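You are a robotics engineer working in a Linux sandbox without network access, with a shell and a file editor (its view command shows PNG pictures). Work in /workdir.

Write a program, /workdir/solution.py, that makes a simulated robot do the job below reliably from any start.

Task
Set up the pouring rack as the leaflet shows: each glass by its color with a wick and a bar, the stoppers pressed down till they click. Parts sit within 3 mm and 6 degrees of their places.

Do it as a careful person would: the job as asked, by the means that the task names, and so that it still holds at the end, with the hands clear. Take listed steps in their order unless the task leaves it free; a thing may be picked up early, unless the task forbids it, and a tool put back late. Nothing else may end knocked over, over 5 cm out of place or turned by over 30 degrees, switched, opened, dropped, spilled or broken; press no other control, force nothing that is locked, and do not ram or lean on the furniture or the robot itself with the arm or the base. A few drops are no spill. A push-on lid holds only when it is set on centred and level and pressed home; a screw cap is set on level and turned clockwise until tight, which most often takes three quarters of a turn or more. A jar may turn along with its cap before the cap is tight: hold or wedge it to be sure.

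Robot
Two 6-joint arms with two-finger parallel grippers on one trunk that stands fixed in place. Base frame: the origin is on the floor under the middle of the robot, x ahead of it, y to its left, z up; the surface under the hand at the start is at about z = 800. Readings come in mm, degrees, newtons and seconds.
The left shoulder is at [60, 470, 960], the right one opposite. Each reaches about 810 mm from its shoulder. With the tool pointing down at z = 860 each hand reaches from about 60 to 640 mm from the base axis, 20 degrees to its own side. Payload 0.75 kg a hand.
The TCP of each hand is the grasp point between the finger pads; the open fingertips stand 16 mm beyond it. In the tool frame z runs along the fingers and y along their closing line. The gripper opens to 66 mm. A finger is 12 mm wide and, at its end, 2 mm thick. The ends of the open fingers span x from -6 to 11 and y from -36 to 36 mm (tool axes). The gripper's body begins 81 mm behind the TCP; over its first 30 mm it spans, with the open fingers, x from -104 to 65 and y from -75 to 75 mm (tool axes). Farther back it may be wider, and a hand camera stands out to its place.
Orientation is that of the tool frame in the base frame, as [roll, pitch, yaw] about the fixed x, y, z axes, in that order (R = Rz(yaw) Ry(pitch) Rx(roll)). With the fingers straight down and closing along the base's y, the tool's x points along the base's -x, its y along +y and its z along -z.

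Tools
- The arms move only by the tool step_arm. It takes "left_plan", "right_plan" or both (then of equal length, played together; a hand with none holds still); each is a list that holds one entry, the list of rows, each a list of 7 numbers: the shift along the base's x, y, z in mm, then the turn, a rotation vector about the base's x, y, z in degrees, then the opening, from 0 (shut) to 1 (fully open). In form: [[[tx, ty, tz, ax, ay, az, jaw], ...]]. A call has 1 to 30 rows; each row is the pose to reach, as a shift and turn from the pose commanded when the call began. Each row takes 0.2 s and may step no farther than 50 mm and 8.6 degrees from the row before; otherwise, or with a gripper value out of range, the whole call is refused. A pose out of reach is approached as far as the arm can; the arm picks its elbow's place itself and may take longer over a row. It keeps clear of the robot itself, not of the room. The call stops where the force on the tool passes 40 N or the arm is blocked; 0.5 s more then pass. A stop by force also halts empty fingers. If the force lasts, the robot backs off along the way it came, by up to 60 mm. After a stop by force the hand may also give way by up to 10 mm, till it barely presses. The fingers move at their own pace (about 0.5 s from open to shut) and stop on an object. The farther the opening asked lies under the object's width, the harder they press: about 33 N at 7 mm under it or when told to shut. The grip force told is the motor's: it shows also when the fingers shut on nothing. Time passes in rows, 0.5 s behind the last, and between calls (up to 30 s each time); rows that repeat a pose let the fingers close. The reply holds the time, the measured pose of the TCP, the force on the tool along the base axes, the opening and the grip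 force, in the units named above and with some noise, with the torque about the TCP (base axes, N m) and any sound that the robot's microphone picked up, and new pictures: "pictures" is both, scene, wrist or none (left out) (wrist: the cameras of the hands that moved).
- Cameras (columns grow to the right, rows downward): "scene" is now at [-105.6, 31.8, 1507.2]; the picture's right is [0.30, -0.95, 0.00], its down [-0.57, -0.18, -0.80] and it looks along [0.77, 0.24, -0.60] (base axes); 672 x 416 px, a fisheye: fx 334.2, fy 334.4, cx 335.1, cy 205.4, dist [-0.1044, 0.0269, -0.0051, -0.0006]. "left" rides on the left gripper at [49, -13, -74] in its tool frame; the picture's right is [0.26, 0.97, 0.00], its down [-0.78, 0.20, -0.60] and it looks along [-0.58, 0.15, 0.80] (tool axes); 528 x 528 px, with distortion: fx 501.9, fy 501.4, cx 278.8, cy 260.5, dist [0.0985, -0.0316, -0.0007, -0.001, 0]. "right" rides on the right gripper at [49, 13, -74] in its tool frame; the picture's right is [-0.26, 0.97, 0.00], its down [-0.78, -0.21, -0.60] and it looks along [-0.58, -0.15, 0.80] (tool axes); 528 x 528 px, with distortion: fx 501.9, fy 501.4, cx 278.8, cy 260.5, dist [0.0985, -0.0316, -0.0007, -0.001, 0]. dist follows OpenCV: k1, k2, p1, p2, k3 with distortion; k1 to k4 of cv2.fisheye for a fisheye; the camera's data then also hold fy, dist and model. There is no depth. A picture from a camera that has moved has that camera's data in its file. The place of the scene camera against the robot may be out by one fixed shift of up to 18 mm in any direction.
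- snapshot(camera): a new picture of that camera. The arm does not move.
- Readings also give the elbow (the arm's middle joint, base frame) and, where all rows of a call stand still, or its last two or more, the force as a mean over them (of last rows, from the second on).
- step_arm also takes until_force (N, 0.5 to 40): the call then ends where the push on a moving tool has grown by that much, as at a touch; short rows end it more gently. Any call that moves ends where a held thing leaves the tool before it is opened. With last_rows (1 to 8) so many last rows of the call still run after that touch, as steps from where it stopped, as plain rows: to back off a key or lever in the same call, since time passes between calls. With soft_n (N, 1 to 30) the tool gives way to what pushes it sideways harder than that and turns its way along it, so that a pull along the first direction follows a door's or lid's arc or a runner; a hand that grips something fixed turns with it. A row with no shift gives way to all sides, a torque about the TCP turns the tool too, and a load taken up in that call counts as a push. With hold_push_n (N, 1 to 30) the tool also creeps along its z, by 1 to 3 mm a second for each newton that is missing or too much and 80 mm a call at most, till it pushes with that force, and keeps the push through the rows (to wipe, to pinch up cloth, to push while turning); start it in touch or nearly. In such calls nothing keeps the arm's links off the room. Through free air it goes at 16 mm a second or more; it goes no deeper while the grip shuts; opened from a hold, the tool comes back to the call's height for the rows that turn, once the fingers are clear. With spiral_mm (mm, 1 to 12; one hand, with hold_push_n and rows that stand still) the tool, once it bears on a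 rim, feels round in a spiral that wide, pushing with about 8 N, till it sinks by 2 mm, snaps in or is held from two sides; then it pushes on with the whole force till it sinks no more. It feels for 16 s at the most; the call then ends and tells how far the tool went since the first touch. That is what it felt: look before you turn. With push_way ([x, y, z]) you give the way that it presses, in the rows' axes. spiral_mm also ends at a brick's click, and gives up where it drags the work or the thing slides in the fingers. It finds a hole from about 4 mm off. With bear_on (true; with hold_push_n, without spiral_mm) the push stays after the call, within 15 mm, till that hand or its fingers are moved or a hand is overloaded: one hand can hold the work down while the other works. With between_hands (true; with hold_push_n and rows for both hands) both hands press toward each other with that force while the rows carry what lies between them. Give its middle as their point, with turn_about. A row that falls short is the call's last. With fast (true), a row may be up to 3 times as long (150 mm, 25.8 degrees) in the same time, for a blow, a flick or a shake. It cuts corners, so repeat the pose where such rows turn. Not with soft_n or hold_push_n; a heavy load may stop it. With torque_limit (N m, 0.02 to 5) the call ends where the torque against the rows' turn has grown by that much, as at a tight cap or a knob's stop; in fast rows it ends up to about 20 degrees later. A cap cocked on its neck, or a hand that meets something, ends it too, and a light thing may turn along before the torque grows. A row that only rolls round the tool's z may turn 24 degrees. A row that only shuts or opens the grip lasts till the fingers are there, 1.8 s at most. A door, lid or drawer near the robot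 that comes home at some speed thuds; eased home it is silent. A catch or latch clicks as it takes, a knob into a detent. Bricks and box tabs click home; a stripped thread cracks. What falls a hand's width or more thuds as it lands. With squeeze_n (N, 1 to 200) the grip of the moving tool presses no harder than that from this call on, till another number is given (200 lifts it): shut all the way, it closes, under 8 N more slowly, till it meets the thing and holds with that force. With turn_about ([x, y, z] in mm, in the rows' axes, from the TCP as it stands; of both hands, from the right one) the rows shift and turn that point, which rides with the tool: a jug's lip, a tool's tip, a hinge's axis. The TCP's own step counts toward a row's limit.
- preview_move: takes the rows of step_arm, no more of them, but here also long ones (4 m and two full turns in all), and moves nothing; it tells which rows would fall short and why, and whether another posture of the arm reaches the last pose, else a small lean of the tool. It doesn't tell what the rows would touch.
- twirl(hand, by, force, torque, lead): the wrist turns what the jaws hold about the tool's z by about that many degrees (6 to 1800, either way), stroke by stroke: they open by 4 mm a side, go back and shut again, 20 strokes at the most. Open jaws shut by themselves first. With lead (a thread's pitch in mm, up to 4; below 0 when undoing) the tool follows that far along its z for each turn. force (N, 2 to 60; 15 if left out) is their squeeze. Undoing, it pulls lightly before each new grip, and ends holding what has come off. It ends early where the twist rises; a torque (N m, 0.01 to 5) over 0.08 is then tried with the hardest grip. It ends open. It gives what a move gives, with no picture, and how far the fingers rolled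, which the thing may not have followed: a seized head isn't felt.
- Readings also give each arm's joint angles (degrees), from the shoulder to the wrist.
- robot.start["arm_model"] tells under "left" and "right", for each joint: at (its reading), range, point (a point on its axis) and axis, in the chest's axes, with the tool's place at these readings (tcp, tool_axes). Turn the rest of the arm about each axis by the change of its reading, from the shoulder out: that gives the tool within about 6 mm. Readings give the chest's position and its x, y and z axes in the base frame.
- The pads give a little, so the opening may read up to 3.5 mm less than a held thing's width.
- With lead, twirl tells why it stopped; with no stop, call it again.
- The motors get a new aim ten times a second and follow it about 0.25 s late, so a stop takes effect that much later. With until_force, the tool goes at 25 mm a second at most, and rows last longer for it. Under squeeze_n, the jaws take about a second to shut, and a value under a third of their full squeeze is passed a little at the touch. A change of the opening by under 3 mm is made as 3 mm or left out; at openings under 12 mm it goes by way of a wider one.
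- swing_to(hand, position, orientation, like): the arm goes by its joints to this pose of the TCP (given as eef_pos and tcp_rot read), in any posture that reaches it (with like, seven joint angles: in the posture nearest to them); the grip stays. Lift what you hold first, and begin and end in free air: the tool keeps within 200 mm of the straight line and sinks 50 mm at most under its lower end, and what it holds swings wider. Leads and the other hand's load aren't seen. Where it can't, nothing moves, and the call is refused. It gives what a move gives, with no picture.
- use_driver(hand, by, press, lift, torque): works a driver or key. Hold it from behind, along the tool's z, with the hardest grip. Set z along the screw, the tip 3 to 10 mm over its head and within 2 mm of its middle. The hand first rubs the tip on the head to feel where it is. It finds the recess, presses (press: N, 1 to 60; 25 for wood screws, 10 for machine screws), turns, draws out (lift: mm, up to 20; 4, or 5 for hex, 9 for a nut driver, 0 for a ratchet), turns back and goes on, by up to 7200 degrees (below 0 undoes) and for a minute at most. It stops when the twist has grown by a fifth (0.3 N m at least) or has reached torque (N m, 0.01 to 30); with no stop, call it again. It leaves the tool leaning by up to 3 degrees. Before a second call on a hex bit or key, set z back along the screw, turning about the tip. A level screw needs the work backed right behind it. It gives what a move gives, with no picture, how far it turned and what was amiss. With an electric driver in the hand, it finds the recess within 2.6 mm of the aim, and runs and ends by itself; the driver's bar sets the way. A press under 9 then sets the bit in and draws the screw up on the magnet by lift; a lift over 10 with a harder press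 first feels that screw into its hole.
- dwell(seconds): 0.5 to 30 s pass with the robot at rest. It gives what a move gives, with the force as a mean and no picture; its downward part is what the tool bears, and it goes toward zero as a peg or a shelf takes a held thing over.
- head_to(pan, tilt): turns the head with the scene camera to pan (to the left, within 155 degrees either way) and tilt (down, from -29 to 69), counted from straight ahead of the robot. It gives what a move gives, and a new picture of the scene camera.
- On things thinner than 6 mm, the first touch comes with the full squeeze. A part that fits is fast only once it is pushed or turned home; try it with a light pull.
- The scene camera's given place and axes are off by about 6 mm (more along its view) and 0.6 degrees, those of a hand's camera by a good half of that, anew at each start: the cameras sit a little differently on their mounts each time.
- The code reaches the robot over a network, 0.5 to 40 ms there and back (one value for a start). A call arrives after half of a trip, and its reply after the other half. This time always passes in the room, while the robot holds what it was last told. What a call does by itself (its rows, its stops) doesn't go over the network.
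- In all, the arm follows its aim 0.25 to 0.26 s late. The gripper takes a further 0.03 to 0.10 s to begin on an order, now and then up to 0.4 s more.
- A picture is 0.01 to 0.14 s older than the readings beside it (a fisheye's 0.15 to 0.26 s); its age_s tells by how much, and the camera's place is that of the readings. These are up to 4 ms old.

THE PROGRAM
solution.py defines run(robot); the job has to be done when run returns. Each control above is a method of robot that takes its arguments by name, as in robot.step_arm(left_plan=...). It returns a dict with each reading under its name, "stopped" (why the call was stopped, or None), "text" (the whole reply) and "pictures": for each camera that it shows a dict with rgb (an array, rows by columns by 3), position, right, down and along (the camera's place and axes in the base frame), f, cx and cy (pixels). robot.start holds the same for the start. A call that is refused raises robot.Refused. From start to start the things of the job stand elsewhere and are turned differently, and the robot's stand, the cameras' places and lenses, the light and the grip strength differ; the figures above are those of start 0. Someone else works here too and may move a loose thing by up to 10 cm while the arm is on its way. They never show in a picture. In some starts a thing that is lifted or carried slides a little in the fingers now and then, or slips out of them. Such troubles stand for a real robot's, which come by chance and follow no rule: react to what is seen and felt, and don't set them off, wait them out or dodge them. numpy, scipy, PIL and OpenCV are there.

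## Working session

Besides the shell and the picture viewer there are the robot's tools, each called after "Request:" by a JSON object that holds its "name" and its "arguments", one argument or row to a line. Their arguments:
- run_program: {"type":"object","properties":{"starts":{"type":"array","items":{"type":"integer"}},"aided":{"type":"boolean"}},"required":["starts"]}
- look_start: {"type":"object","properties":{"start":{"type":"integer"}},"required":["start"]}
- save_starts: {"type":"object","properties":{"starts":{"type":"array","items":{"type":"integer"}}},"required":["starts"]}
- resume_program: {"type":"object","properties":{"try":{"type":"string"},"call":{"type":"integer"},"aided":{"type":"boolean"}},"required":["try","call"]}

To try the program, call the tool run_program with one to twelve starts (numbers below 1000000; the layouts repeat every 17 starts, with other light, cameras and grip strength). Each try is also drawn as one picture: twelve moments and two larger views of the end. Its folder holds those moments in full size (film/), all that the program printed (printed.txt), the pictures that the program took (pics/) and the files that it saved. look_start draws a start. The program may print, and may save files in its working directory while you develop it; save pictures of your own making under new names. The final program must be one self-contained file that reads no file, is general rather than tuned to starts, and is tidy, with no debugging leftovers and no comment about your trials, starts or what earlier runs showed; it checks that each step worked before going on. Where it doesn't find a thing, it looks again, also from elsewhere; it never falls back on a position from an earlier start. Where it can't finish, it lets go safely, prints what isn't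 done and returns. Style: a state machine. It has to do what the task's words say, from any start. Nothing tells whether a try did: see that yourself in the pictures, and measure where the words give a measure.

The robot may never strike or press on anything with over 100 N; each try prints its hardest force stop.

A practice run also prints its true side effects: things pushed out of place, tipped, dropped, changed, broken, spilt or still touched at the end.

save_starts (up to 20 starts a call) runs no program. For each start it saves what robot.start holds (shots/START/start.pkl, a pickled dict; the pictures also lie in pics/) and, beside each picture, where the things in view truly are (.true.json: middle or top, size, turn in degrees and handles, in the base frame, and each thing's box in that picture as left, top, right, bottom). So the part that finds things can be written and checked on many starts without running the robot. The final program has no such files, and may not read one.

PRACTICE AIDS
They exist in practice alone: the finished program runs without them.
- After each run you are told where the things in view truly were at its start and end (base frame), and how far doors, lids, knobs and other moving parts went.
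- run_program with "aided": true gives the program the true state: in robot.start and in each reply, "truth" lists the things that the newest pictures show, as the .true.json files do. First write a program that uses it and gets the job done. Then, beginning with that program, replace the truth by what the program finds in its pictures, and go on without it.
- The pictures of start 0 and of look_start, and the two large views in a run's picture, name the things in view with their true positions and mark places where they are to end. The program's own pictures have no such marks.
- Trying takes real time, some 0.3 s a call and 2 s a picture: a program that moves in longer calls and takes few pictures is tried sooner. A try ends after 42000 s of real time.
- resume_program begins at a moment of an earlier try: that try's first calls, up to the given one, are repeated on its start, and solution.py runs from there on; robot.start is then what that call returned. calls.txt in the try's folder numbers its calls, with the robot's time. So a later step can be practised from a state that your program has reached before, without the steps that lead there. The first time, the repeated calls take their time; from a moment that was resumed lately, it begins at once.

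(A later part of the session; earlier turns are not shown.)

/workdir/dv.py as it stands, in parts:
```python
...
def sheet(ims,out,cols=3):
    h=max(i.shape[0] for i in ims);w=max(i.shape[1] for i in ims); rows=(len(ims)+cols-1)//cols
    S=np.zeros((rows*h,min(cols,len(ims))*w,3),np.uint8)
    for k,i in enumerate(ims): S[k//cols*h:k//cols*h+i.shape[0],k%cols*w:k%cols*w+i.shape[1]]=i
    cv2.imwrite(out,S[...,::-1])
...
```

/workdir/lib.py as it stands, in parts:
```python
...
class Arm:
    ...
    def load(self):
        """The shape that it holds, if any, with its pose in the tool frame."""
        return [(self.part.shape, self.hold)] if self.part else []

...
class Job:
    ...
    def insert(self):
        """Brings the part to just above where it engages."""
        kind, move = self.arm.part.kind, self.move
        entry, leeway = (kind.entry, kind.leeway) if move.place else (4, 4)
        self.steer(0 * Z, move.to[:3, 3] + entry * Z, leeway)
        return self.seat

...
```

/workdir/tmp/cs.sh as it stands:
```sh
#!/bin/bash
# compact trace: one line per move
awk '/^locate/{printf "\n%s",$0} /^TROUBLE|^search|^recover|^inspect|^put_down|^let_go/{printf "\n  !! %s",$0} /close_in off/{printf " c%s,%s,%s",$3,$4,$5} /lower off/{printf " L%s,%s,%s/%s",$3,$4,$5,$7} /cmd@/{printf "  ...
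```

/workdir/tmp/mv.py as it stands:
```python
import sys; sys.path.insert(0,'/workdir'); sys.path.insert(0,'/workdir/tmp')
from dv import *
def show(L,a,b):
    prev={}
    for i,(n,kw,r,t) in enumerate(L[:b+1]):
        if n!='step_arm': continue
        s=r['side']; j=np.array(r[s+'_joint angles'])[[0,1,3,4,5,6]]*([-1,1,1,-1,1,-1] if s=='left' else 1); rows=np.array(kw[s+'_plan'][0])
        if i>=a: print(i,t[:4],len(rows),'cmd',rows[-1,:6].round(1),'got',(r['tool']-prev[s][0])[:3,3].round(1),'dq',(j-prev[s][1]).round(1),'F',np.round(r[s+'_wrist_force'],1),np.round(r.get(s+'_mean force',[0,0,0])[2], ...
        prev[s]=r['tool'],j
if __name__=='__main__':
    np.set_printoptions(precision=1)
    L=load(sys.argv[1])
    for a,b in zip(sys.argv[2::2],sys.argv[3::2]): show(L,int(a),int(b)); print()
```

```bash
cd /workdir && bash tmp/cs.sh runs/022_start28 | sed -n '/stopper/,$p' | cut -c1-210 | head -24; echo; bash tmp/cs.sh runs/022_start47 | sed -n '/stopper/,$p' | cut -c1-250 | head -16; bash tmp/cs.sh runs/022_start25 | tail -3 | cut -c1-200
```

```text
@624 stopper right lean 24 to stopper c-0.5,-0.1,0.2 c-0.3,0.4,0.9 L-0.1,0.6,-0.2/-0.3 c0.3,0.3,0.1 L0.9,-1.1,-2.2/2.5 snap15.91 V0.82/0.78:-0.2,0.8,1.4,-0.4,0.2,-0.0
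@670 stopper right lean 12 to stopper c-0.6,0.3,0.1 c-0.1,0.4,1.3 L-0.9,-0.1,-0.8/1.0 c-1.0,0.1,-0.0 L-0.2,-1.5,-2.0/3.8 snap17.38 V0.74/0.73:-0.4,0.9,3.7,-1.1,-0.3,-0.0
  !! TROUBLE verify 717 the stopper is off by 3.9 mm and 1.1 degrees
  !! recover@717
@718 stopper right lean 24 to stopper c1.2,0.6,-0.4 c-1.1,0.9,-1.0 L-1.3,0.1,-1.4/1.4 c-0.4,-3.7,-6.5 L-0.4,-3.7,-9.5/0.0
  !! TROUBLE seat 764 the stopper does not click
  !! recover@764
  !! TROUBLE carry 770 the wick is not seen
  !! recover@770
  !! put_down@772
  !! let_go@772 L-9.9,-9.8,-50.7/0.0
  !! recover@774
  !! search@775
@1006 stopper right lean 24 to stopper c0.3,-0.0,0.2 c-1.0,-0.3,2.1 L0.0,-0.0,-0.4/0.2 c-0.2,1.2,-1.1 L-0.4,-1.0,-2.1/2.2 snap12.1 V0.77/0.75:-0.2,0.9,1.6,-0.2,-0.4,-0.0
@1054 stopper right lean 90 tilt 86.0 to  395. -275.  816. c-0.6,-0.1,0.5 c-0.2,-0.0,-0.7 L0.8,0.1,-0.2/-0.2
@1081 stopper right lean 42 tilt 90.0 to stopper c0.4,0.0,-0.3
@704 stopper right lean 24 to stopper c0.6,-0.4,0.4 c1.1,0.5,1.2 L0.6,-0.5,0.3/0.6 c-0.6,0.3,0.3 L-0.9,-0.7,-1.3/2.8 snap14.49 V0.85/0.78:0.6,0.7,1.3,0.1,-0.2,-0.0
@751 stopper right lean 24 to stopper c-0.5,0.5,0.0 c0.1,0.2,0.4 L0.4,-0.1,-0.6/0.3 c-0.7,0.8,-0.2 L-1.5,-0.1,-1.8/1.3 snap14.53 V0.83/0.75:0.7,0.7,1.5,-0.0,0.3,0.0
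@797 marker right lean 0 to marker c0.0,0.4,-0.1 c-0.0,0.1,-0.5 c0.6,1.4,0.0 c0.1,0.3,0.9 L-1.1,-1.4,-9.1/8.5 spiral5.9 V0.88/0.87:0.4,-0.1,-1.4,0.3,0.1,0.3awk: fatal: cannot open file `runs/022_start28/trace.txt' for reading: No such file or directory
```

```bash
cd /workdir && for s in 22 26 29 33 34 35 38 40 41; do echo "$s: $(ls runs/022_start$s/pics | wc -l) files, last $(ls -t runs/022_start$s/pics | head -1) $(stat -c %y runs/022_start$s/pics/$(ls -t runs/022_start$s/pics | head -1) | cut -c12-19) :: $(cat runs/022_start$s/printed.txt | head -3)"; done; ls -la runs/022_start{25,28,47}/log.pkl; stat -c %y runs/022_start25/solution.py; dmesg 2>/dev/null | grep -i -E "oom|killed" | tail -5; ls runs/022_start25/pics | head -8; cat runs/022_start25/pics/$(ls runs/022_start25/pics | grep json | sed -n 12p) | head -c 600; sed -n 1,12p runs/022_start25/calls.txt | cut -c1-150
```

```text
22: 108 files, last 000_left.json 00:00:00 :: 
26: 106 files, last 000_left.json 00:00:00 :: 
29: 110 files, last 000_left.json 00:00:00 :: 
33: 110 files, last 000_left.json 00:00:00 :: 
34: 110 files, last 000_left.json 00:00:00 :: 
35: 108 files, last 000_left.json 00:00:00 :: 
38: 108 files, last 000_left.json 00:00:00 :: 
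40: 110 files, last 000_left.json 00:00:00 :: 
41: 110 files, last 000_left.json 00:00:00 :: 
-rw-r--r-- 1 agent agent  187145523 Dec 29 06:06 runs/022_start25/log.pkl
-rw-r--r-- 1 agent agent 1581516525 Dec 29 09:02 runs/022_start28/log.pkl
-rw-r--r-- 1 agent agent  408402177 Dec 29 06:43 runs/022_start47/log.pkl
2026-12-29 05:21:02.929752798 +0000
000_left.json
000_left.png
000_right.json
000_right.png
000_scene.json
000_scene.png
004_scene.json
004_scene.png
{"position": [226.0, -148.5, 1036.8], "right": [-0.5148, 0.8531, 0.0847], "down": [0.5119, 0.2266, 0.8286], "along": [0.6878, 0.4699, -0.5533], "f": 501.9, "cx": 278.8, "cy": 260.5, "fy": 501.4, "dist": [0.0985, -0.0316, -0.0007, -0.001, 0], "model": "radial", "age_s": 0.025}1 4.6 s step_arm
2 8.1 s step_arm
3 9.2 s head_to
4 14.9 s step_arm
5 14.9 s snapshot
6 17.9 s step_arm
7 17.9 s snapshot
8 21.2 s step_arm
9 21.2 s snapshot
10 24.6 s step_arm
11 24.6 s snapshot
12 28.3 s step_arm
```

```bash
cd /workdir && export OMP_NUM_THREADS=1 OPENBLAS_NUM_THREADS=1; python3 - <<'E'
import sys; sys.path.insert(0,'/workdir/tmp')
from st import *
L=load('022_start47')
for i in (5,7,3):
    p=list(L[i][2]['pictures'].items())[0]; import glob
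    print(i,L[i][0],[f for f in sorted(glob.glob('runs/022_start47/pics/0[01]*png')) if np.array_equal(cv2.imread(f)[...,::-1],p[1]['rgb'])], p[1].keys())
prev=None
for i in range(700,776):
    r=L[i][2]; rack=[x for x in L[0][2]['truth'] if x['name']=='pouring rack'][0]
    s=[(x['name'][-4:],x['centre'],x['foot_top_z'][0],x['tilt']) for x in r.get('truth',[]) if norm(np.array(x['centre'][:2])-[307,-65])<14 and 'glass' not in x['name']]
    if s!=prev and s: print(i,L[i][3],s,r.get('heard') or '')
    prev=s
E
python3 tmp/mv.py 022_start47 703 714; tail -c 300 runs/022_start28/calls.txt; python3 -c "
import pickle
try: L=pickle.load(open('/workdir/runs/022_start28/log.pkl','rb')); print(len(L))
except Exception as e: print(repr(e))"
```

```text
5 snapshot ['runs/022_start47/pics/006_right.png'] dict_keys(['position', 'right', 'down', 'along', 'f', 'cx', 'cy', 'fy', 'dist', 'model', 'age_s', 'rgb'])
7 snapshot ['runs/022_start47/pics/009_right.png'] dict_keys(['position', 'right', 'down', 'along', 'f', 'cx', 'cy', 'fy', 'dist', 'model', 'age_s', 'rgb'])
3 head_to ['runs/022_start47/pics/004_scene.png'] dict_keys(['position', 'right', 'down', 'along', 'f', 'cx', 'cy', 'fy', 'dist', 'model', 'age_s', 'rgb'])
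700 thread [('wick', [306.0, -64.0, 872.0], 822.0, 1), (' bar', [306.0, -64.0, 882.0], 876.0, 0), ('pper', [307.0, -65.0, 902.0], 895.0, 0)] 
701 thread [('wick', [306.0, -64.0, 872.0], 822.0, 1), (' bar', [306.0, -64.0, 882.0], 876.0, 0), ('pper', [307.0, -65.0, 899.0], 892.0, 0)] 
702 thread [('wick', [306.0, -64.0, 872.0], 822.0, 1), (' bar', [306.0, -64.0, 882.0], 876.0, 0), ('pper', [307.0, -65.0, 898.0], 890.0, 0)] 
703 seat [('wick', [306.0, -63.0, 871.0], 822.0, 1), (' bar', [306.0, -64.0, 882.0], 876.0, 0), ('pper', [306.0, -63.0, 897.0], 889.0, 1)] 
704 seat [('wick', [305.0, -64.0, 871.0], 822.0, 1), (' bar', [306.0, -64.0, 882.0], 876.0, 0), ('pper', [305.0, -64.0, 897.0], 889.0, 0)] 
705 seat [('wick', [305.0, -64.0, 871.0], 821.0, 1), (' bar', [305.0, -64.0, 882.0], 876.0, 0), ('pper', [304.0, -64.0, 896.0], 889.0, 0)] 
706 seat [('wick', [305.0, -63.0, 871.0], 822.0, 1), (' bar', [305.0, -64.0, 882.0], 876.0, 0), ('pper', [305.0, -63.0, 896.0], 889.0, 1)] 
707 seat [('wick', [305.0, -64.0, 871.0], 821.0, 1), (' bar', [305.0, -64.0, 882.0], 876.0, 0), ('pper', [304.0, -64.0, 896.0], 889.0, 0)] 
708 seat [('wick', [305.0, -64.0, 871.0], 821.0, 1), (' bar', [305.0, -64.0, 882.0], 876.0, 0), ('pper', [304.0, -64.0, 895.0], 888.0, 0)] snap
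709 seat [('wick', [305.0, -64.0, 871.0], 822.0, 1), (' bar', [305.0, -64.0, 882.0], 876.0, 0), ('pper', [304.0, -64.0, 895.0], 888.0, 1)] 
710 seat [('wick', [305.0, -64.0, 871.0], 822.0, 1), (' bar', [305.0, -64.0, 882.0], 876.0, 0), ('pper', [305.0, -64.0, 896.0], 888.0, 1)] 
711 release [('wick', [305.0, -64.0, 871.0], 822.0, 0), (' bar', [305.0, -64.0, 882.0], 876.0, 0), ('pper', [305.0, -64.0, 896.0], 888.0, 0)] 
730 pick [('wick', [305.0, -65.0, 872.0], 822.0, 1), (' bar', [304.0, -65.0, 882.0], 876.0, 0), ('pper', [304.0, -65.0, 896.0], 888.0, 1)] 
731 pick [('wick', [304.0, -65.0, 920.0], 870.0, 1), (' bar', [305.0, -65.0, 882.0], 876.0, 0), ('pper', [304.0, -65.0, 944.0], 936.0, 1)] 
732 pick [('wick', [305.0, -65.0, 920.0], 870.0, 1), (' bar', [305.0, -65.0, 882.0], 876.0, 0), ('pper', [304.0, -65.0, 944.0], 936.0, 1)] 
703 seat 3 cmd [-0.9  0.1 -3.1  0.   0.   0. ] got [-0.9  1.5 -1. ] dq [ 0.2  0.   0.2  0.  -0.7  0. ] F [1.  0.6 5.5] 5.3 z 908.1  
704 seat 4 cmd [-0.9 -1.5 -3.9 -0.5  0.3  0. ] got [-1.2 -1.1 -0. ] dq [0.  0.  0.  0.2 0.4 0. ] F [-1.6 -1.4  7.3] 7.8 z 908.1  
705 seat 4 cmd [-0.9 -1.5 -3.9 -0.5  0.3  0. ] got [-0.5 -0.2 -0.3] dq [ 0.   0.   0.   0.1  0.1 -0.1] F [-0.3 -3.3 10.8] 11.0 z 907.8  
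706 seat 4 cmd [-0.9 -1.5 -3.9 -0.5  0.3  0. ] got [ 0.5  1.3 -0.2] dq [ 0.   0.   0.1  0.  -0.4  0. ] F [ 1.   0.1 13.6] 13.2 z 907.6  
707 seat 4 cmd [-0.9 -1.5 -3.9 -0.5  0.3  0. ] got [-0.6 -0.8 -0.6] dq [ 0.   0.1  0.   0.   0.2 -0.1] F [-0.1 -1.6 15.1] 15.3 z 907.0  
708 seat 4 cmd [-0.9 -1.5 -3.9 -0.5  0.3  0. ] got [ 0.1 -0.1 -0.8] dq [0.  0.1 0.  0.  0.  0. ] F [-1.2 -1.4 16.9] 17.4 z 906.2 snap 
709 seat 4 cmd [ 3.4  5.6 15.2  2.  -1.2 -0.1] got [0.3 0.1 0.2] dq [0. 0. 0. 0. 0. 0.] F [-0.5 -1.1  6.3] 7.9 z 906.4  
710 seat 4 cmd [ 1.3  2.2  5.8  0.8 -0.5 -0. ] got [0.  0.1 0.1] dq [ 0.   0.  -0.1  0.   0.   0. ] F [-0.2 -0.3  3.6] 4.1 z 906.5  
711 rele 3 cmd [0. 0. 0. 0. 0. 0.] got [ 0.2 -0.6 -0.3] dq [ 0.   0.   0.1 -0.2  0.1  0. ] F [0.3 0.2 0.4] 1.0 z 906.2  
712 rele 7 cmd [ 1.4  1.1 58.   1.1 -1.  -0.2] got [-0.7 -0.5 44.8] dq [ 0.1 -2.9 -4.7 -0.9  7.6  1.4] F [-0.8 -0.8 -2.7] -2.8 z 951.0  
713 rele 3 cmd [0. 0. 0. 0. 0. 0.] got [ 0.4 -0.6  0.7] dq [ 0.   0.  -0.1 -0.3  0.1  0.5] F [ 0.2 -0.5 -2.4] -2.9 z 951.7  
714 veri 4 cmd [  1.1  24.6 -29.7  -0.    0.9   0. ] got [  0.8  23.3 -19.3] dq [ 1.4  4.5 -3.1  0.4 -1.9  1. ] F [-3.1 -4.9 -0.1] -0.8 z 932.4  

 s snapshot
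5057 11294.5 s step_arm
5058 11294.7 s snapshot
5059 11299.6 s step_arm
5060 11299.9 s snapshot
5061 11303.4 s step_arm
5062 11303.7 s snapshot
5063 11306.5 s step_arm
5064 11306.8 s snapshot
5065 11311.8 s step_arm
5066 11312.0 s snapshot
5067 11323.8 s step_arm
5068 11327.1 s step_arm
EOFError('Ran out of input')
```

View /workdir/runs/022_start28/film.png

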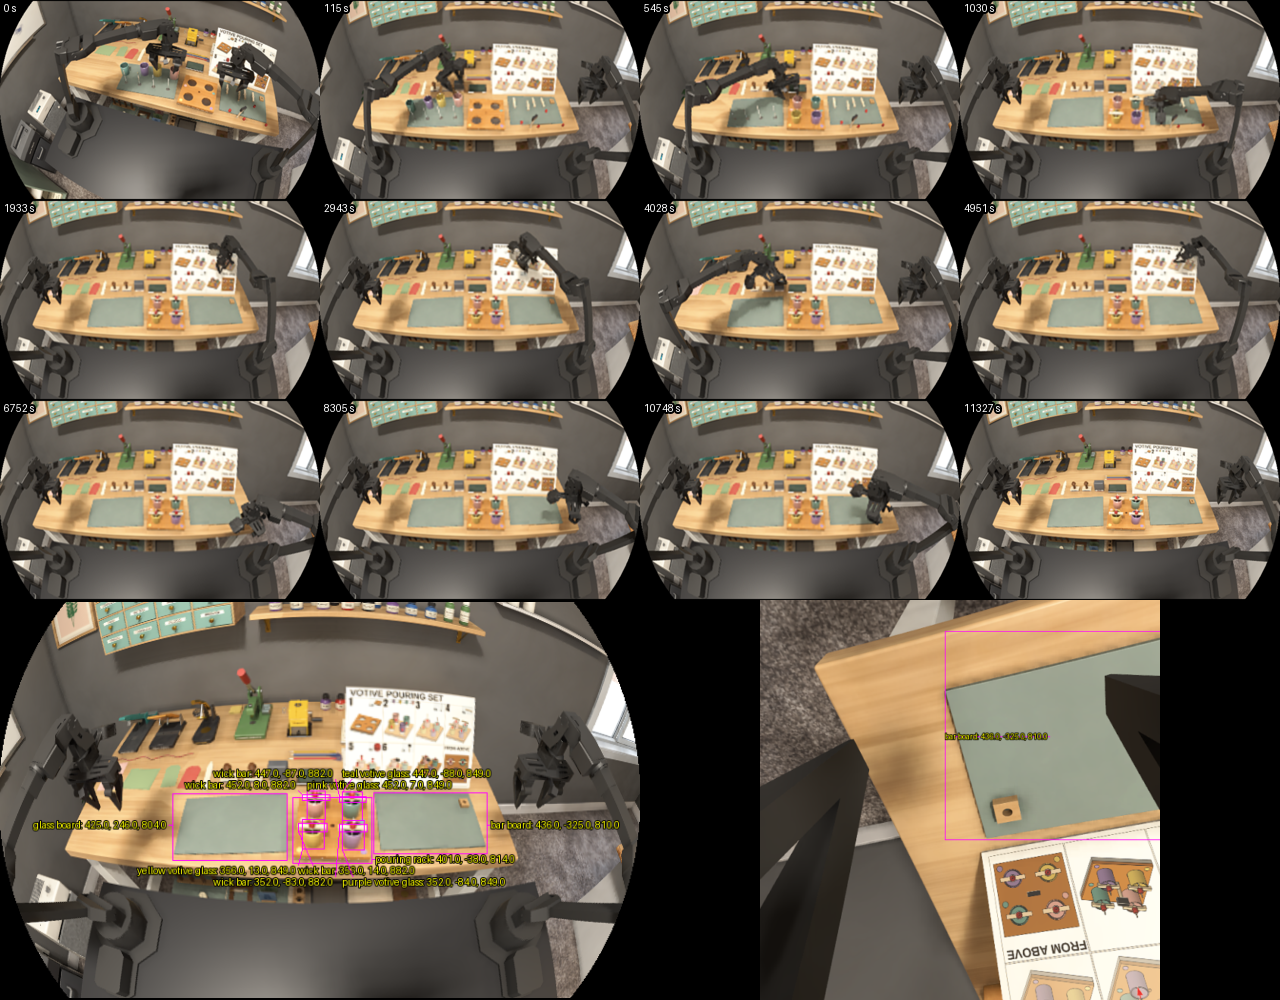

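```bash
cd /workdir && rm runs/022_start28/log.pkl; export OMP_NUM_THREADS=1; python3 - <<'E'
import glob,json,re,numpy as np,cv2,sys
sys.path.insert(0,'/workdir')
from dv import sheet
fs=sorted(glob.glob('runs/022_start28/pics/*_right.json'),key=lambda f:int(re.findall(r'(\d+)_right',f)[0]))
fs=[f for f in fs if 850<int(re.findall(r'(\d+)_right',f)[0])<1250]
sel=[f for f in fs if json.load(open(f))['position'][1]<-200][:30]
ims=[]
for f in sel:
    im=cv2.resize(cv2.imread(f.replace('json','png'))[...,::-1],(220,220),interpolation=cv2.INTER_AREA).copy(); cv2.putText(im,f.split('/')[-1][:4]+str(np.round(json.load(open(f))['position']).astype(int)),(2,12),0,.4,(255,255,0),1,cv2.LINE_AA); ims.append(im)
sheet(ims,'tmp/a.png',6)
E
```

```text
(no output)
```

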